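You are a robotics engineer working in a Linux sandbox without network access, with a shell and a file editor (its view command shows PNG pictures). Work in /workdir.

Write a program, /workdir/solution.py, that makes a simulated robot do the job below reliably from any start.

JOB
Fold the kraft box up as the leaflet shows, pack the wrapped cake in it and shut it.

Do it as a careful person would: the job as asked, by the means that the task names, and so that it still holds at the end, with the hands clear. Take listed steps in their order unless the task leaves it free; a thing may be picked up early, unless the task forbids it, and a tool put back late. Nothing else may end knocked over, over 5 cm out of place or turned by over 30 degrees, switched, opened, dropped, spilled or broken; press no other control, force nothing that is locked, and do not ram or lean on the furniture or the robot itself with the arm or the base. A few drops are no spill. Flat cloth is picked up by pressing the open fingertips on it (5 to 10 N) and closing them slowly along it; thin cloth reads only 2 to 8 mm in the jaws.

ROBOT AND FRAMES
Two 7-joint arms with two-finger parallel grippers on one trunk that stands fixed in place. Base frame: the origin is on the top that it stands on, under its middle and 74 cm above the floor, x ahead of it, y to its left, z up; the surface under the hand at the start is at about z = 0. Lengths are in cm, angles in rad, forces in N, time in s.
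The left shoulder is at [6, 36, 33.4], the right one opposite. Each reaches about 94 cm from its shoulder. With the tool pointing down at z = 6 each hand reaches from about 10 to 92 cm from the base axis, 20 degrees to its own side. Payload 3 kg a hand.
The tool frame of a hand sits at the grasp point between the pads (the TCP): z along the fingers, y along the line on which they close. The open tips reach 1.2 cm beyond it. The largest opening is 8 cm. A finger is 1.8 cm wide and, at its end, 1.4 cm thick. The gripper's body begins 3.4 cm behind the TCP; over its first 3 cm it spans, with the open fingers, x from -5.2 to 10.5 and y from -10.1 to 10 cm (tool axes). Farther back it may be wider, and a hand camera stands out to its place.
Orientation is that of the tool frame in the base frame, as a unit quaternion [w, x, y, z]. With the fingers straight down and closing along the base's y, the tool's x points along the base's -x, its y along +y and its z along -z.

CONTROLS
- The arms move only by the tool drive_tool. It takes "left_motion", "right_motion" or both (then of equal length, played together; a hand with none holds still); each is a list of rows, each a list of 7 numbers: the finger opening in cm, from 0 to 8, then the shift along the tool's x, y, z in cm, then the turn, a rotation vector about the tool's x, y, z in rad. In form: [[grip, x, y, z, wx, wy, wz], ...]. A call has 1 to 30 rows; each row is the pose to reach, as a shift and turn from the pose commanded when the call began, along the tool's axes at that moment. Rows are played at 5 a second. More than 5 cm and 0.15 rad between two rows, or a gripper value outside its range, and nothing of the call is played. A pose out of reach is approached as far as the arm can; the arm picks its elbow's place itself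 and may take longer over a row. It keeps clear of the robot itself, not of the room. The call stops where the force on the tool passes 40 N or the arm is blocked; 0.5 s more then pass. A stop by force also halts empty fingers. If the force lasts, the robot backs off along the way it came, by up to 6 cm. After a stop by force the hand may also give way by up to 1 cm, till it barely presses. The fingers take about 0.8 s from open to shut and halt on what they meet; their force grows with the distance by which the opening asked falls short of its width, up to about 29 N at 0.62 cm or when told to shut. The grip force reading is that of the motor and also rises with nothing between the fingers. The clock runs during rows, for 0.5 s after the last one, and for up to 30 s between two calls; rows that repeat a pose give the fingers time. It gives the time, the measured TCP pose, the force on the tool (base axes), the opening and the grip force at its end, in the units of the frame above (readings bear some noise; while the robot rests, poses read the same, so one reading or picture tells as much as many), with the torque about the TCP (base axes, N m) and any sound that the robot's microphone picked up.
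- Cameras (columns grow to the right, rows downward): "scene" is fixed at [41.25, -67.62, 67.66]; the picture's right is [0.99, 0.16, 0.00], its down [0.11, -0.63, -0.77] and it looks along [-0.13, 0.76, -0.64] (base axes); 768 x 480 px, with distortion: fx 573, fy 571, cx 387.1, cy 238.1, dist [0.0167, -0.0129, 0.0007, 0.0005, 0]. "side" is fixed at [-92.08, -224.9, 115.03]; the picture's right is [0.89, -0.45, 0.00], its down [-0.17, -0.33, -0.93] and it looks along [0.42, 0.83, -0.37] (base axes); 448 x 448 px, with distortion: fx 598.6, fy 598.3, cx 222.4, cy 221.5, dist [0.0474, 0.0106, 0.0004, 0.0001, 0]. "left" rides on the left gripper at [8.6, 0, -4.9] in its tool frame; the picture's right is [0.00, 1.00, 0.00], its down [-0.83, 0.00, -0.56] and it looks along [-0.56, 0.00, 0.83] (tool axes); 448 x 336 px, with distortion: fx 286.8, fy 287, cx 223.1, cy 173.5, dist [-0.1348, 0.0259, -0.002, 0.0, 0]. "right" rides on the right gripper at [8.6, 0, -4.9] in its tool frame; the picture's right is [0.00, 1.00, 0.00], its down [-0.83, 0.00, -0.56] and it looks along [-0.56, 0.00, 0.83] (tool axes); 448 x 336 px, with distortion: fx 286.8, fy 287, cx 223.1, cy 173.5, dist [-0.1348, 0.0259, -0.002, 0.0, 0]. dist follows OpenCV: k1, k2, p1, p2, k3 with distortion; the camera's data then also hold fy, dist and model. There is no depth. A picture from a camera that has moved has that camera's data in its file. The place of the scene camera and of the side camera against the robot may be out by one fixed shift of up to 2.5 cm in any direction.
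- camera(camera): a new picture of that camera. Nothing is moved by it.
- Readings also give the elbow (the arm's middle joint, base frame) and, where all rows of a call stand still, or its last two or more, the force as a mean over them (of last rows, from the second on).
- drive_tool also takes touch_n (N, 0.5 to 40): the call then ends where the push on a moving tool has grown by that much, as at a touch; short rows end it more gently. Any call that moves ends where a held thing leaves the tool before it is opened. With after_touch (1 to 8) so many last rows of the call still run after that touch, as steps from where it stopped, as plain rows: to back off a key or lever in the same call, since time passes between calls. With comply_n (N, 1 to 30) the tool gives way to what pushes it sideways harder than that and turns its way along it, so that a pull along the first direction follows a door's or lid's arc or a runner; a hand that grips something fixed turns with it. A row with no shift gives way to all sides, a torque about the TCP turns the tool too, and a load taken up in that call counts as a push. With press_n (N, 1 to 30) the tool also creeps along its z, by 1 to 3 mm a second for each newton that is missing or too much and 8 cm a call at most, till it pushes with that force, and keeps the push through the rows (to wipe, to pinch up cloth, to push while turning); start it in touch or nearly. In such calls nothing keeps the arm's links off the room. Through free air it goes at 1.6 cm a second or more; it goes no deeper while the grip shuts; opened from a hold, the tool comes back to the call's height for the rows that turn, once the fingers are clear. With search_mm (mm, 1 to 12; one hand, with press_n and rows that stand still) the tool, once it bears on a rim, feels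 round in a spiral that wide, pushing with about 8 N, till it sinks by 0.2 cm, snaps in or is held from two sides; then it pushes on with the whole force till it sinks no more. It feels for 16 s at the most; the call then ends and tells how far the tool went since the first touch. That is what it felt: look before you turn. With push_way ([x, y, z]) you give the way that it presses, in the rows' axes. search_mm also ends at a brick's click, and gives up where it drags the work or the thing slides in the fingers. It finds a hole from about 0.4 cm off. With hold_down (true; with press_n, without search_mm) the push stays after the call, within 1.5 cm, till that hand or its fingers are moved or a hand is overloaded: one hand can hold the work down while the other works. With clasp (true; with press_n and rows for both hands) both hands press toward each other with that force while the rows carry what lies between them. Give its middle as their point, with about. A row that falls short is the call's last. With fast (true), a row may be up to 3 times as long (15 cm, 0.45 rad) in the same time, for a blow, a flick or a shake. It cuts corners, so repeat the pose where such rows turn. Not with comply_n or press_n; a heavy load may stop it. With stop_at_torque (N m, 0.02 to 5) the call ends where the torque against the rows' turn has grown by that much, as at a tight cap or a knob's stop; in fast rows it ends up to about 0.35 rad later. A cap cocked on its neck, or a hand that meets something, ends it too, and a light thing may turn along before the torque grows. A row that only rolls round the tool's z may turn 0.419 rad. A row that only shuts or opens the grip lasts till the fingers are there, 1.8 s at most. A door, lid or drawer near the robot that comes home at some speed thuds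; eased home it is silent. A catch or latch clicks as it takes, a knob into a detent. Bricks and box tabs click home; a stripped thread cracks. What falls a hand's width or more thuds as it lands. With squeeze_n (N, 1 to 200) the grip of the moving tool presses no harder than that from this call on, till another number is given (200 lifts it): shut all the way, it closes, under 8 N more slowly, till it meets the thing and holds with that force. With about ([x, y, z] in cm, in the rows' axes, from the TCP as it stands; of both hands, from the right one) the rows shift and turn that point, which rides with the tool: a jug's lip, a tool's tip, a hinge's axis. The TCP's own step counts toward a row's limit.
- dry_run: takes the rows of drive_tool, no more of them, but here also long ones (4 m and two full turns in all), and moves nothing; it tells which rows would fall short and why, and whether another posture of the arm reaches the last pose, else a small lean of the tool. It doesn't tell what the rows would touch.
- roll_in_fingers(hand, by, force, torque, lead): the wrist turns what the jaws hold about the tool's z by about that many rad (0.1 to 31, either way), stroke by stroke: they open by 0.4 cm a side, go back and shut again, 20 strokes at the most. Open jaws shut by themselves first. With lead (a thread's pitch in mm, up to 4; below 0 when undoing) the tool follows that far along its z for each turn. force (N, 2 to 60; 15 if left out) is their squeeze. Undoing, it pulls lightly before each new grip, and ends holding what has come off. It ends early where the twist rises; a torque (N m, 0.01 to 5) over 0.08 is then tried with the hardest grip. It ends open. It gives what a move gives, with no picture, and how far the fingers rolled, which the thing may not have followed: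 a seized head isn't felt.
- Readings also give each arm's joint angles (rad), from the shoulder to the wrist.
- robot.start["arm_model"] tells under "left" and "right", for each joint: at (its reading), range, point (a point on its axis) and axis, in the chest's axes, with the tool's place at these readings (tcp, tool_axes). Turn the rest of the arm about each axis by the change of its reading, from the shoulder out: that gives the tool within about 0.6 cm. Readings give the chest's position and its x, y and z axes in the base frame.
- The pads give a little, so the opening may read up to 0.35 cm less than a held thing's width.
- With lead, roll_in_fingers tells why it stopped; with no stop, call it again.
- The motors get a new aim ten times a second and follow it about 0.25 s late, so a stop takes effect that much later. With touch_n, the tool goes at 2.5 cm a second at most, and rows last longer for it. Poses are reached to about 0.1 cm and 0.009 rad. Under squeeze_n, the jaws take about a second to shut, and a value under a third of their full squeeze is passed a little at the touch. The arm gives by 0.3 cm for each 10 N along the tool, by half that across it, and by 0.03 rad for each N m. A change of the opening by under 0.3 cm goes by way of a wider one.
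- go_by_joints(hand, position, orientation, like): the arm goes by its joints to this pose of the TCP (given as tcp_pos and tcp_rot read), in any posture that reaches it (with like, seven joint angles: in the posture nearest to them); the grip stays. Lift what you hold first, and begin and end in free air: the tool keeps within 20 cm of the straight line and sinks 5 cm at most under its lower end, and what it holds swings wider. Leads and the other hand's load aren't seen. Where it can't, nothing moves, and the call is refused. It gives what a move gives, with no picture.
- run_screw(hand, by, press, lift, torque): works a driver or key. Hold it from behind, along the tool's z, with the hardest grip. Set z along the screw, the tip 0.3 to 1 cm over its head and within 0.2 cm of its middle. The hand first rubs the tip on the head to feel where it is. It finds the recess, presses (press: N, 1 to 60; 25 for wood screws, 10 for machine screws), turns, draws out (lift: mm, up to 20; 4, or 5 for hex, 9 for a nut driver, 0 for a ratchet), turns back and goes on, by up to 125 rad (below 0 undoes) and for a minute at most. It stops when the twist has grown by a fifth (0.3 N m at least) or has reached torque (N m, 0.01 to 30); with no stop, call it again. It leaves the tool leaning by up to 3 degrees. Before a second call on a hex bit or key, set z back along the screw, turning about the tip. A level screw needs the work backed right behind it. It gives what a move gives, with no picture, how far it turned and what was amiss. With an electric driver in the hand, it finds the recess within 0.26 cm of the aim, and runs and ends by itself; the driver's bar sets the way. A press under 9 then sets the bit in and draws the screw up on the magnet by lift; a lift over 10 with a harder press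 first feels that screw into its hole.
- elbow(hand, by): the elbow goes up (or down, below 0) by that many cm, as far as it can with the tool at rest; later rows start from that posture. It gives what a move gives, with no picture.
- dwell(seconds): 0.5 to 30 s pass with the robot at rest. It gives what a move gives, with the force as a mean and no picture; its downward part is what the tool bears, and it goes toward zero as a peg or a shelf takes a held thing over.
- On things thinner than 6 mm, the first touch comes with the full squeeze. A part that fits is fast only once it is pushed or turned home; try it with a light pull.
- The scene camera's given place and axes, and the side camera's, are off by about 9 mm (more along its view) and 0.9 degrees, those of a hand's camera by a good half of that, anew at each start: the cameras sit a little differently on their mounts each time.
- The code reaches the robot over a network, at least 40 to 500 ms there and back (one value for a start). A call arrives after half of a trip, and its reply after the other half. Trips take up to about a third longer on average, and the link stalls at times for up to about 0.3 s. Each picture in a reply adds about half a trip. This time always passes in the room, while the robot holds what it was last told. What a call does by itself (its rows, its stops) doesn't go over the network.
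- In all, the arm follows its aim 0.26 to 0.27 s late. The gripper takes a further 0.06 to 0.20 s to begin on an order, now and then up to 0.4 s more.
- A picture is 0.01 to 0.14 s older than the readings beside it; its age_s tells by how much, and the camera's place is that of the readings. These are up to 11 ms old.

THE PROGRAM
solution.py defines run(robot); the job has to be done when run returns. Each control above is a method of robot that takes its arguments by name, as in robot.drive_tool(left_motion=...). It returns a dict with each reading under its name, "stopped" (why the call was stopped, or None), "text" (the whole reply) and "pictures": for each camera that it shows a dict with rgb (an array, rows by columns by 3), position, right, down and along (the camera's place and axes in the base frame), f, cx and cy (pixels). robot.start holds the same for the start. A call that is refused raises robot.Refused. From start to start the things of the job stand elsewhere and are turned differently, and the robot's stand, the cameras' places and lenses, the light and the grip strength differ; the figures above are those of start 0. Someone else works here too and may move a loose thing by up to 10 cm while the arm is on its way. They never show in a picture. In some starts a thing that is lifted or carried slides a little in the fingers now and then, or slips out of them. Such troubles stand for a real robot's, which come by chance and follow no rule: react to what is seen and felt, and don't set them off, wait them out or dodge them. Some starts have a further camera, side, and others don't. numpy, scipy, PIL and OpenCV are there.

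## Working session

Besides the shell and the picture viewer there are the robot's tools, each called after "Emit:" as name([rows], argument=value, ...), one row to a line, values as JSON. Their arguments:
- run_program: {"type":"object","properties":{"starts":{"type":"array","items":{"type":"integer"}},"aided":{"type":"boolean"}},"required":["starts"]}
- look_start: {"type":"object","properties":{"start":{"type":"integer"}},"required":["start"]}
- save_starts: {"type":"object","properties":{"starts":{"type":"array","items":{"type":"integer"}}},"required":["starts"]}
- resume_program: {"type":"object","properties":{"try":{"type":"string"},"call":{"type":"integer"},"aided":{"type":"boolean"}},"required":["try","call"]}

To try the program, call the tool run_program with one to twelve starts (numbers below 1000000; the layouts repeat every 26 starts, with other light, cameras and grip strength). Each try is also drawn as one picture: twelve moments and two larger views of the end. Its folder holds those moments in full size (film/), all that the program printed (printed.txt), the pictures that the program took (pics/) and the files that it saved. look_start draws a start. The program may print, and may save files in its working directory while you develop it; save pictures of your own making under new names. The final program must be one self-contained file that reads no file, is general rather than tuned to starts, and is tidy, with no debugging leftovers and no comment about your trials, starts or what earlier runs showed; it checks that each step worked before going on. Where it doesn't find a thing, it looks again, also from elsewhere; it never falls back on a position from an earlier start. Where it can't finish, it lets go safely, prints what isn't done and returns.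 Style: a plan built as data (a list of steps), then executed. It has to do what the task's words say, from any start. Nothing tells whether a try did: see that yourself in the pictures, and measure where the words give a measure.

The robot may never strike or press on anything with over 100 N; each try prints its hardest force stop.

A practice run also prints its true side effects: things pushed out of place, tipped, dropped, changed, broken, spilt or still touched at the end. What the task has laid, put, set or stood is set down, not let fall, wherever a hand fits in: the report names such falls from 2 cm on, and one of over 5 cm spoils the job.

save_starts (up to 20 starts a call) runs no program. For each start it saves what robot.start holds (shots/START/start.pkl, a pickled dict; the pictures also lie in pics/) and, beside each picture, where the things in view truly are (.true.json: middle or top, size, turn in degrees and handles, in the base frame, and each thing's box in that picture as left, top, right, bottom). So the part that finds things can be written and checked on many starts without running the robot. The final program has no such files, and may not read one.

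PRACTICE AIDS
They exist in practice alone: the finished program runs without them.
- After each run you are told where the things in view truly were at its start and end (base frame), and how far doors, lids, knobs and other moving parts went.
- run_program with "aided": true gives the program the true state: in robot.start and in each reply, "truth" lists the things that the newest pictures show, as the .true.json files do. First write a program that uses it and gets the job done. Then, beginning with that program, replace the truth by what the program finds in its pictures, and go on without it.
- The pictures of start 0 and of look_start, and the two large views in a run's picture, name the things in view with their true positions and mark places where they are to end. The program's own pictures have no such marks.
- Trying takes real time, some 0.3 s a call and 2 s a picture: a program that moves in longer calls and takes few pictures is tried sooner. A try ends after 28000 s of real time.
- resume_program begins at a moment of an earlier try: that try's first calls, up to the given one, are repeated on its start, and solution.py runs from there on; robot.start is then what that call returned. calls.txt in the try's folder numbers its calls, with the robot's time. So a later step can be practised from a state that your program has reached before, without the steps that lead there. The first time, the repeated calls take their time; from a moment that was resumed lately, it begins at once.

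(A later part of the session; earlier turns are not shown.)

```bash
cd /workdir && ls -la && wc -l src/*
```

```text
total 188
drwxr-xr-x  7 agent agent  4096 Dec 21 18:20 .
drwxr-xr-x 22 root  root   4096 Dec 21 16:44 ..
-rw-r--r--  1 agent agent  4220 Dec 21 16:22 e1.py
-rw-r--r--  1 agent agent  2653 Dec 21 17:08 e2.py
-rw-r--r--  1 agent agent  1580 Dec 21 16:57 e3.py
-rw-r--r--  1 agent agent  3324 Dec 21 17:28 e4.py
-rw-r--r--  1 agent agent  2367 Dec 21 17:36 e5.py
-rw-r--r--  1 agent agent  1158 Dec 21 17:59 e6.py
-rw-r--r--  1 agent agent  1495 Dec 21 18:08 feas.py
-rw-r--r--  1 agent agent   710 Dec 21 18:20 feas1.py
-rw-r--r--  1 agent agent  1215 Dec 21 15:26 geo.py
-rw-r--r--  1 agent agent  2524 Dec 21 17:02 kin.py
-rwxr-xr-x  1 agent agent   252 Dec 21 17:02 last.sh
-rw-r--r--  1 agent agent  7537 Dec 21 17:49 lay.pkl
-rw-r--r--  1 agent agent  2002 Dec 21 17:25 lay.py
-rw-r--r--  1 agent agent  2979 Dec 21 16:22 lib0.py
-rw-r--r--  1 agent agent  4128 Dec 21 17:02 lib1.py
-rw-r--r--  1 agent agent   446 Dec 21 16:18 mk.py
-rw-r--r--  1 agent agent   209 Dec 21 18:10 mk2.py
drwxr-xr-x  2 agent agent  4096 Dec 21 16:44 pics
-rw-r--r--  1 agent agent  2849 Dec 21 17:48 pl.py
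drwxr-xr-x 44 agent agent  4096 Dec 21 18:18 runs
drwxr-xr-x 32 agent agent  4096 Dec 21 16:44 shots
-rw-r--r--  1 agent agent 41845 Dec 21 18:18 solution.py
drwxr-xr-x  2 agent agent  4096 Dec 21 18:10 src
drwxr-xr-x  3 agent agent  4096 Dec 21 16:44 start0
-rw-r--r--  1 agent agent   861 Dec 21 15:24 summ.py
-rw-r--r--  1 agent agent   595 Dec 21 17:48 t1.py
-rw-r--r--  1 agent agent   481 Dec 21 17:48 t2.py
-rw-r--r--  1 agent agent   379 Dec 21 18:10 t_a.py
-rw-r--r--  1 agent agent  1580 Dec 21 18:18 t_b.py
-rw-r--r--  1 agent agent   905 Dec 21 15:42 vis.py
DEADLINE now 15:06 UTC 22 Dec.
WORKS: edge lift, closed fingers x-face vertical, TCP z 1.27-1.31 (settled on measured), over-push 0.35cm (~7N), arc about hinge -> wing carried to 68deg on its end face.
Crease: 68.5->32.2 rest; 89.2->43.3; 29.7->10; i.e. rest ~0.536*(peak-8.4); no recovery with time. Chain (side flap) lift works w/ outer face over-push .25, lost at ~53deg total when radius too large. Wing pinch across width fails.
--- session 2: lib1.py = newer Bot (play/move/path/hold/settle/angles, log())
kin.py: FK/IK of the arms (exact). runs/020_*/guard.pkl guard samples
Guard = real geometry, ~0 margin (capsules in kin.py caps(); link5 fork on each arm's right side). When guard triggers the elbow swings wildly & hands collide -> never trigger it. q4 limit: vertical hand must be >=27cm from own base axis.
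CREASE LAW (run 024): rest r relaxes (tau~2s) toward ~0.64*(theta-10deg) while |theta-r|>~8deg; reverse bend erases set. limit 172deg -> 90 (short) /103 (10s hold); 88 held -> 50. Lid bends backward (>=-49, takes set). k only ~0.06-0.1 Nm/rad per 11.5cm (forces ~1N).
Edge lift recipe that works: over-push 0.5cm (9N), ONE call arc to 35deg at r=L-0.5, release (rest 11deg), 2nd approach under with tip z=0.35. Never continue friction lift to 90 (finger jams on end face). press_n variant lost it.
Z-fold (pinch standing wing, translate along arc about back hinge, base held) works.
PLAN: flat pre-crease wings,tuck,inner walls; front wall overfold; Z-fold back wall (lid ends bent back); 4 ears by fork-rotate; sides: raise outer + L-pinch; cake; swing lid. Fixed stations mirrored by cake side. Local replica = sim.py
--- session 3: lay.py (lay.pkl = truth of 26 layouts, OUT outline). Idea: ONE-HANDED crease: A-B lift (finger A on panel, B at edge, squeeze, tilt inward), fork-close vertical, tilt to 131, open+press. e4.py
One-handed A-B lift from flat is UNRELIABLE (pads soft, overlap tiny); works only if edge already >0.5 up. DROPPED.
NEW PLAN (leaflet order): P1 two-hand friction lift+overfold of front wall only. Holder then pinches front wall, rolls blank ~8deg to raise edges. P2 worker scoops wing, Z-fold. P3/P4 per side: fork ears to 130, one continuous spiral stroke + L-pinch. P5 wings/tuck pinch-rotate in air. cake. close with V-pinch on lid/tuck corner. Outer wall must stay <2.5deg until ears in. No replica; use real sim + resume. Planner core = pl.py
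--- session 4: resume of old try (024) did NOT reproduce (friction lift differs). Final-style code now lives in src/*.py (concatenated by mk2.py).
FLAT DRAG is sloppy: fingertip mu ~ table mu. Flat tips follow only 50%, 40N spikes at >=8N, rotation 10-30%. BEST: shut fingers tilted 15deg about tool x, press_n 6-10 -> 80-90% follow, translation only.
  145 src/a_geo.py
   85 src/b_arm.py
  172 src/c_ops.py
  175 src/d_plan.py
   77 src/e_rig.py
  159 src/g_run.py
   47 src/x_dev.py
  860 total
```

```bash
cd /workdir && cat src/a_geo.py src/b_arm.py src/c_ops.py
```

```text
from itertools import groupby, product

import cv2
import numpy as np
from scipy import ndimage, optimize, sparse
from scipy.sparse.csgraph import dijkstra
from scipy.spatial import cKDTree
from scipy.spatial.transform import Rotation

rad, norm = np.radians, np.linalg.norm
EU, EV, UP = np.eye(3)
SIDE = {'left': 1, 'right': -1}
OTHER = {'left': 'right', 'right': 'left'}


class Failed(Exception):
    """A step did not do what it should."""


# ---------------------------------------------------------------- geometry

def vec(*x):
    return np.array(x, float)


def unit(v):
    return v / np.maximum(norm(v, axis=-1, keepdims=True), 1e-9)


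def dot(a, b):
    return (a * b).sum(-1, keepdims=True)


def cos(degrees):
    return np.cos(rad(degrees))


def sin(degrees):
    return np.sin(rad(degrees))


def wrap(angle):
    return (angle + np.pi) % (2 * np.pi) - np.pi


def turn(rotvec):
    return Rotation.from_rotvec(rotvec).as_matrix()


def rotvec(R):
    return Rotation.from_matrix(R).as_rotvec()


def yawed(yaw):
    c, s, o = np.cos(yaw), np.sin(yaw), np.zeros_like(yaw)
    return np.stack([c, -s, o, s, c, o, o, o, o + 1], -1).reshape(np.shape(yaw) + (3, 3))


def tool(z, x):
    """Tool axes with the fingers along z and the camera on the side of x."""
    z = unit(np.asarray(z, float))
    x = unit(x - z * (x @ z))
    return np.c_[x, np.cross(z, x), z]


def placed(place, points):
    """Points of a thing that stands at place (x, y, yaw), in the base frame; place may be an array."""
    return points @ np.swapaxes(yawed(place[..., 2]), -1, -2) + (place * [1, 1, 0])[..., None, :]


def posed(place, p, R):
    """A tool pose given in the frame of a thing at place, in the base frame."""
    Z = yawed(place[..., 2])
    return Z @ p + place * [1, 1, 0], Z @ R


def around(corners, step):
    """Points along a closed outline, at most step apart."""
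    corners = np.asarray(corners, float)
    return np.concatenate([np.linspace(a, b, int(np.ceil(norm(b - a) / step)), endpoint=False)
                           for a, b in zip(corners, np.roll(corners, -1, 0))])


def rect(u0, u1, v0, v1):
    return [(u0, v0), (u1, v0), (u1, v1), (u0, v1)]


# ---------------------------------------------------------------- the card
# Box frame: the middle of the base, u to the right, v toward the lid, z up.

CARD = 0.2
HALF_U, HALF_V, WALL = 8.58, 6.1, 7.18
EAR_U, TOP, INNER = 8.33, 0.48, 7.0
LID_V, LID, WING_U, WING, TUCK = HALF_V + WALL, 11.97, 7.75, 6.35, 6.6
TRAY, CAKE, LEAFLET = vec(13, 19, 1.2), vec(5.6, 12.5, 5.0), vec(42, 19.3, 26.5)


def cut_panels():
    """Each panel of the flat blank: its parent, a point on its crease, its way out, its outline."""
    tuck_v, top_u = LID_V + LID, HALF_U + WALL
    panels = {
        'base': (None, None, None, rect(-HALF_U, HALF_U, -HALF_V, HALF_V)),
        'front': ('base', -HALF_V * EV, -EV, rect(-EAR_U, EAR_U, -LID_V, -HALF_V)),
        'back': ('base', HALF_V * EV, EV, rect(-EAR_U, EAR_U, HALF_V, LID_V)),
        'lid': ('back', LID_V * EV, EV, rect(-WING_U, WING_U, LID_V, tuck_v)),
        'tuck': ('lid', tuck_v * EV, EV, rect(-7.3, 7.3, tuck_v, tuck_v + TUCK))}
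    ear = [(EAR_U, 6.3), (14, 6.3), (14, 11.5), (11.7, 12.9), (EAR_U, 13.1)]
    wing = [(WING_U, 13.5), (11.5, 15.2), (14.1, 18.5), (14.1, 22.6), (WING_U, 25)]
    for s in (1, -1):
        for name, parent, crease, outline in (
                ('front ear', 'front', EAR_U, [(u, -v) for u, v in ear]),
                ('back ear', 'back', EAR_U, ear),
                ('wing', 'lid', WING_U, wing),
                ('outer', 'base', HALF_U, rect(HALF_U, top_u, -HALF_V, HALF_V)),
                ('top', ('outer', s), top_u, rect(top_u, top_u + TOP, -HALF_V, HALF_V)),
                ('inner', ('top', s), top_u + TOP, rect(top_u + TOP, top_u + TOP + INNER, -5.7, 5.7))):
            panels[name, s] = (parent, s * crease * EU, s * EU, [(s * u, v) for u, v in outline])
    return panels


PANELS = cut_panels()


def hinged(angles):
    """Turn and shift of every panel from its flat place, for crease angles in degrees."""
    frames = {}
    for name, (parent, crease, way, _) in PANELS.items():
        R, t = np.eye(3), CARD / 2 * UP
        if parent:
            R, t = frames[parent]
            bend = turn(np.cross(way, UP) * rad(angles.get(name, 0)))
            R, t = R @ bend, t + R @ (crease - bend @ crease)
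        frames[name] = R, t
    return frames


def folded(angles):
    """Corners of every panel in the box frame."""
    return {name: np.pad(PANELS[name][3], ((0, 0), (0, 1))) @ R.T + t for name, (R, t) in hinged(angles).items()}


def card_points(*states):
    """Points along the card's edges, in all of the given states of its creases."""
    points = np.concatenate([around(c, 2.5) for angles in states for c in folded(angles).values()])
    return points[np.unique(np.round(points / 2.0), axis=0, return_index=True)[1]]


# ---------------------------------------------------------------- the arms

HAND = np.array(
    [(0, 0, 0, 1.6), (0, 0, -2.6, 2.4)]
    + [(0, y, z, 3.0) for y in (-7.4, -3.7, 0, 3.7, 7.4) for z in (-6.2, -9)]
    + [(-3.6, 0, -6.6, 2.4), (5, 0, -8, 1.9), (7.4, 0, -7.3, 1.9), (9.7, 0, -6.6, 2.1)]
    + [(0, 0, z, 4.6) for z in (-14, -18, -22, -25)])
RADII = np.r_[HAND[:, 3], 4.8, 5.2, 5, 5, 5, 6.5, 6.5, 6.5, 7, 6.5, 6.5]
LINKS = np.array([(0, 0, 0), (0, 0, 0), (0, 0, 31.6), (8.25, 0, 0), (-8.25, 0, 38.4), (0, 0, 0), (-8.8, 0, 10.7)])


def shoulder(hand):
    return vec(6, 36 * SIDE[hand], 33.4)


def forward(hand, q):
    """Tool poses for rows of joint angles."""
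    p, R = shoulder(hand), np.eye(3)
    for i, link in enumerate(LINKS):
        p = p + R @ link
        R = R @ turn(q[:, i:i + 1] * (EV if i % 2 else -SIDE[hand] * UP))
    return p + 10 * R[..., 2], R


def posture(hand, p, R):
    """The elbow-up posture for tool poses: joint angles, spare reach in cm, centres of covering spheres."""
    s, S, z = SIDE[hand], shoulder(hand), R[..., 2]
    a, b = np.hypot(31.6, 8.25), np.hypot(38.4, 8.25)
    lead_a, lead_b = np.arctan2(8.25, 31.6), np.arctan2(8.25, 38.4)
    flange = p - 20.7 * z
    fore = unit((flange - S) * [1, 1, 0]) - UP
    offset = unit(fore - dot(fore, z) * z)
    for _ in range(14):
        wrist = flange - 8.8 * offset
        d = wrist - S
        out, D = unit(d * [1, 1, 0]), np.clip(norm(d, axis=-1, keepdims=True), 8, 71.9)
        q2 = np.arctan2(dot(d, out), d[..., 2:]) - np.arccos((a * a + D * D - b * b) / (2 * a * D)) - lead_a
        q4 = np.pi + lead_a + lead_b - np.arccos((a * a + b * b - D * D) / (2 * a * b))
        fore = out * np.sin(q2 + q4) + UP * np.cos(q2 + q4)
        better = unit(fore - dot(fore, z) * z)
        error, offset = norm(better - offset, axis=-1), unit(offset + 1.5 * better)
    y4, y6, x = np.cross(UP, out), np.cross(offset, z), R[..., 0]
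    q = np.concatenate([
        -s * np.arctan2(out[..., 1:2], out[..., :1]), q2, 0 * q2, q4,
        -s * np.arctan2(-dot(y6, np.cross(y4, fore)), dot(y6, y4)), np.arccos(np.clip(dot(fore, z), -1, 1)),
        wrap(-s * np.arctan2(dot(x, y6), -dot(x, offset)) + 0.785) - 0.785], -1)
    spare = np.minimum.reduce([
        D[..., 0] - 21.3, 69 - D[..., 0], 10 * (2.6 - abs(q[..., 0])), 10 * (1.6 - abs(q[..., 1])),
        10 * (2.3 - abs(q[..., 4])), 15 * (q[..., 5] - 0.1), 10 * (2.8 - q[..., 5]),
        15 * (2.75 - abs(q[..., 6] + 0.785)), 6 - 200 * error])
    elbow, mid = S + a * (out * np.sin(q2 + lead_a) + UP * np.cos(q2 + lead_a)), wrist - 22 * fore
    links = [(flange + wrist) / 2, wrist, wrist - 8 * y6, wrist - 7.5 * y6 - 6 * fore, wrist - 7 * y6 - 12 * fore,
             mid, (2 * mid + elbow) / 3, (mid + 2 * elbow) / 3, elbow, (2 * elbow + S) / 3, (elbow + 2 * S) / 3]
    spheres = np.concatenate([p[..., None, :] + HAND[:, :3] @ np.swapaxes(R, -1, -2), np.stack(links, -2)], -2)
    return q, spare, spheres


def arm_gap(P, Q):
    """Least gap between two arms' spheres."""
    d = (P * P).sum(-1)[..., :, None] + (Q * Q).sum(-1)[..., None, :] - 2 * P @ np.swapaxes(Q, -1, -2)
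    return (np.sqrt(np.maximum(d, 0)) - RADII[:, None] - RADII).min((-1, -2))


def body_gap(P, own=0):
    """Distance of points to the robot's mast and its arms' columns, but for the column on side own."""
    x, y, z = P[..., 0], P[..., 1], P[..., 2]
    d = np.minimum(np.maximum(np.hypot(np.maximum(x, np.minimum(0, x + 8)), y) - 5.5, z - 11),
                   np.hypot((x + 0.4 * np.maximum(z - 8, 0)) * 0.93, y) - 2.5)
    for s in (1, -1):
        d = np.minimum(d, np.maximum(np.hypot(np.maximum(x - 6, np.minimum(0, x + 1)), y - 36 * s) - 9.3, z - 14))
        if s != own:
            r = np.hypot(x - 6, y - 36 * s)
            d = np.minimum(d, np.minimum(np.maximum(r - 7, z - 33), np.hypot(r, z - 33.4) - 12.5))
    return d


def block_gap(P, place, size, sloped=False):
    """Distance of points to a block on the table; a sloped one leans back along its y."""
    X = (P - place * [1, 1, 0]) @ yawed(place[2])
    u, v, w = abs(X[..., 0]) - size[0] / 2, abs(X[..., 1]) - size[1] / 2, X[..., 2] - size[2]
    d = np.sqrt(np.maximum(u, 0) ** 2 + np.maximum(v, 0) ** 2 + np.maximum(w, 0) ** 2)
    d = d + np.minimum(np.maximum(np.maximum(u, v), w), 0)
    return np.maximum(d, 0.46 * X[..., 2] - 0.89 * (X[..., 1] + size[1] / 2)) if sloped else d


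# ---------------------------------------------------------------- the folds, as data
# A fold is a list of moves in the box frame. A move is (kind, paths, options); paths gives each of the
# roles 'work' and 'hold' its waypoints (position, axes, opening).

TIP, FINGER_X, FINGER_Y = 1.23, 0.9, 1.45
PINCHES = [(0, 0, 1), (0, 0, -1)] + [(end, lean, 1) for end in (1, -1) for lean in (15, 30)]
PRESSES = [(u, v, yaw) for u, v in ((0, 0), (0, 19), (12, 0), (-12, 0)) for yaw in (0, 90, 180, 270)]


def move(kind, options=None, **paths):
    return kind, {role: p if isinstance(p, list) else [p] for role, p in paths.items()}, options or {}


def fold(moves, states, after, grasp=None, ground=()):
    """states: the crease angles that the card passes through; ground: points that need the table under them."""
    return dict(moves=moves, states=states, after=after, grasp=grasp,
                ground=np.array([(u, v, 0) for u, v in [*rect(-6, 6, -4, 4), *ground]], float))


def shifted(way, by, opening=None):
    return way[0] + by, way[1], way[2] if opening is None else opening


def pinch_way(end, lean, flip):
    """The jaws on the front wall: at its middle, or at one end and leaning away over it."""
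    if not end:
        return vec(0, -HALF_V, 5.2), tool(-UP, flip * EU), 0
    return vec(5.5 * end, -HALF_V, 5.9), tool(-end * sin(lean) * EU - cos(lean) * UP, flip * end * EU), 0


def press_way(u, v, yaw):
    """The open fingertips on the flat card."""
    return vec(u, v, CARD + TIP), tool(-UP, vec(cos(yaw), sin(yaw), 0)), 5


def rolled(way, side, angle, pivot):
    """A waypoint that rides on the box as its one side is lifted about a line pivot cm toward the other."""
    R, at = turn(-side * rad(angle) * EV), -side * pivot * EU
    return at + R @ (way[0] - at), R @ way[1], way[2]


def on_panel(angles, name, point, z, x, opening=0):
    """A waypoint that is fixed to a panel; point, z and x are given as the blank lies flat."""
    R, t = hinged(angles)[name]
    return R @ point + t, R @ tool(z, x), opening


def raise_front(state, u, flip, hold_flip, hold_lean):
    """Catch the front wall's edge on the side of the shut fingers, then press the wall far over."""
    def nose(angle, r, lean=0, lift=0.0):
        R = tool(sin(lean) * EV - cos(lean) * UP, -flip * EV)
        corner = vec(u, -HALF_V - r * cos(angle) - 0.1 * sin(angle), 0.1 + r * sin(angle) - 0.1 * cos(angle) + lift)
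        return corner - R @ vec(-flip * FINGER_X, 0, TIP), R, 0

    R = tool(-sin(hold_lean) * EV - cos(hold_lean) * UP, hold_flip * EV)
    stay = vec(u / 2, 5.5, CARD) - R @ vec(hold_flip * FINGER_X, 0, TIP), R, 6
    over = [nose(a, np.interp(a, [4, 50, 100], [WALL - 0.2, 5.2, 3.8]), np.interp(a, [20, 80], [0, 22]))
            for a in np.linspace(4, 152, 16)]
    moves = [
        move('enter', hold=shifted(stay, 7 * UP)),
        move('press', dict(force=20), hold=stay),
        move('enter', work=nose(0, WALL + 0.6, lift=7)),
        move('settle', work=[nose(0, WALL + 0.6, lift=0.8), nose(0, WALL + 0.4, lift=0.3), nose(0, WALL + 0.4, lift=0.05)]),
        move('go', dict(step=0.3), work=nose(0, WALL - 0.5, lift=0.05)),
        move('go', work=[nose(a, WALL - 0.5, lift=0.06) for a in np.linspace(7, 42, 6)]),
        move('go', work=[nose(0, WALL + 0.6, lift=5), nose(0, WALL + 0.6, lift=0.5)]),
        move('go', work=over),
        move('wait', dict(seconds=4)),
        move('go', work=[nose(a, 4.5, 22) for a in (120, 90, 60)] + [nose(60, 11, 10)]),
        move('go', hold=shifted(stay, 8 * UP))]
    return fold(moves, [state, {'front': 45}, {'front': 90}], {'front': 88}, ground=[(u, -LID_V), (u / 2, 6)])


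def raise_back(state, s, flip, hold_lean):
    """Tip the blank, take a wing of the lid, and carry the lid over the base so the back wall folds."""
    def angles(wing, back, pitch):
        return {**state, ('wing', s): wing, 'back': back, 'lid': pitch - back}

    def wing_way(*key):
        return on_panel(angles(*key), ('wing', s), vec(s * (WING_U + 4), 20.5, 0), -s * EU, flip * EV)

    grasp = (-s, hold_lean, 1)
    stay = pinch_way(*grasp)
    take = rolled(wing_way(45, 0, 0), s, 10, 14)
    along, below = take[1][:, 2], s * sin(55) * EU - cos(55) * UP
    start = [(10, 45, 0, 0), (5, 60, 4, 4), (0, 75, 10, 10)]
    over = [(75, b, np.interp(b, [25, 90], [17, 2])) for b in (25, 40, 55, 70, 85, 100, 115, 130, 143, 155)]
    back = [(75, b, 2) for b in (135, 110, 85)]
    moves = [
        move('go', hold=rolled(stay, s, 10, 14)),
        move('enter', work=shifted(take, 2.5 * below - 7 * along, 8)),
        move('settle', work=shifted(take, 2.5 * below - 4 * along, 8)),
        move('go', dict(step=1.5), work=[shifted(take, 2.5 * below, 8), shifted(take, 1.2 * below, 5.5), shifted(take, 0, 3)]),
        move('pinch', dict(force=8), work=take),
        move('go', dict(step=1), work=[rolled(wing_way(*k[1:]), s, k[0], 14) for k in start],
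             hold=[rolled(stay, s, k[0], 14) for k in start])]
    moves += [move('go', dict(step=1), work=wing_way(*k)) for k in over]
    moves += [
        move('wait', dict(seconds=5)),
        move('go', work=[wing_way(*k) for k in back]),
        move('go', work=[shifted(wing_way(*back[-1]), 0, 5), shifted(wing_way(*back[-1]), 7 * UP, 5)])]
    return fold(moves, [state, angles(45, 10, 10), angles(75, 60, 10)], {'back': 88, 'lid': -80, ('wing', s): 35},
                grasp, [(-s * 12, -HALF_V)])


def turn_ear(state, wall, s, flip, hold_lean):
    """Take an ear between the fingers from above and turn it well past square."""
    w = 1 if wall == 'back' else -1

    def fork(angle, opening=0, aside=0.0, lift=0):
        way, out = s * cos(angle) * EU - w * sin(angle) * EV, s * sin(angle) * EU + w * cos(angle) * EV
        return vec(s * EAR_U, w * HALF_V, 5.7 + lift) + 4.3 * way + aside * out, tool(-UP, flip * way), opening

    moves = [
        move('enter', work=fork(35, 5, 2.3, 7)),
        move('settle', work=fork(35, 5, 2.3, 3.5)),
        move('go', dict(step=1.5), work=[fork(35, 5, 2.3), fork(35, 3, 1), fork(35, 1.5)]),
        move('pinch', dict(force=6), work=fork(35)),
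        move('go', work=[fork(a) for a in np.linspace(50, 140, 7)]),
        move('wait', dict(seconds=5)),
        move('go', work=[fork(a) for a in (125, 110, 95, 82)] + [fork(82, 2.5), fork(82, 2.5), fork(82, 2.5, lift=6)])]
    return fold(moves, [state], {(wall + ' ear', s): 80}, (-s, hold_lean, 1))


def roll_side(state, s, flip, hold_lean):
    """Lift the side's three panels, curl them over the ears and squeeze the inner wall home."""
    def at(u, z):
        return vec(s * u, 0, z)

    def inner(outer, heading, r, under=0.1):
        mid = (outer + heading) / 2
        return at(HALF_U + WALL * cos(outer) + TOP * cos(mid) + r * cos(heading) + under * sin(heading),
                  0.1 + WALL * sin(outer) + TOP * sin(mid) + r * sin(heading) - under * cos(heading))

    def jaws(point, across, lean, opening):
        """The waypoint that has the point of the fingertips' line that is across cm outward of their middle here."""
        z, y = at(-sin(lean), -cos(lean)), at(cos(lean), -sin(lean))
        return point - TIP * z - across * y, tool(z, -flip * EV), opening

    def vee(outer, heading, r, height):
        a, b = inner(outer, heading, r), at(HALF_U + height * cos(outer) + 0.1, 0.1 + height * sin(outer))
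        return jaws((a + b) / 2, 0, np.degrees(np.arctan2(a[2] - b[2], s * (b[0] - a[0]))), norm(b - a))

    grasp = (-s, hold_lean, 1)
    stay = pinch_way(*grasp)
    lifts = [(8, jaws(at(21, 3.5), 4, 30, 8)), (4, jaws(at(20.6, 5), 4, 30, 8)), (0, jaws(inner(24, 42, 5.2), 4, 28, 8))]
    curl = [jaws(inner(o, h, 5), g / 2, 25, g) for o, h, g in ((36, 62, 8), (48, 84, 7), (60, 108, 6), (72, 132, 5), (82, 155, 4))]
    again = [jaws(inner(o, h, 5), -3.5 - FINGER_Y * k, 40, 7) for o, h, k in ((45, 85, 1), (58, 110, 1), (68, 132, 1))]
    squeeze = [vee(*k) for k in ((76, 152, 4.5, 5.7), (85, 180, 4.3, 5), (89, 210, 4.3, 4), (90, 240, 4.3, 3.3), (90, 258, 4.3, 3.1))]
    home = jaws(at(HALF_U - TOP / 2, 3.1), 0, 0, 0)
    moves = [
        move('go', hold=rolled(stay, s, 10, 11)),
        move('enter', work=jaws(at(26.5, 9), 4, 30, 8)),
        move('settle', work=jaws(at(24.5, 4.5), 4, 30, 8)),
        move('go', dict(step=1.5), work=[jaws(at(23, 1.6), 4, 30, 8), jaws(at(21.1, 1.6), 4, 30, 8)]),
        move('go', dict(step=1.5), work=[w for _, w in lifts], hold=[rolled(stay, s, a, 11) for a, _ in lifts]),
        move('go', dict(step=1.5), work=curl),
        move('wait', dict(seconds=2)),
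        move('go', work=[curl[-2], curl[-3], jaws(at(17, 11), 3.5, 25, 7), jaws(at(19, 16), 3.5, 30, 7),
                         jaws(at(20, 15), -5, 35, 7), jaws(at(19, 10), -5, 40, 7)]),
        move('go', dict(step=1.5), work=again),
        *[move('go', dict(step=1), work=w) for w in squeeze],
        move('pinch', dict(force=200), work=home),
        move('go', work=[shifted(home, 0, 3), shifted(home, 0, 3), shifted(home, 9 * UP, 3)])]
    shut = {('outer', s): 90, ('top', s): 90, ('inner', s): 90, ('front ear', s): 90, ('back ear', s): 90}
    return fold(moves, [state, {**state, ('outer', s): 10}, {**state, ('outer', s): 40, ('top', s): 15}], shut, grasp)


def variants(build, state, *choices):
    return [build(state, *c) for c in product(*choices)]
```

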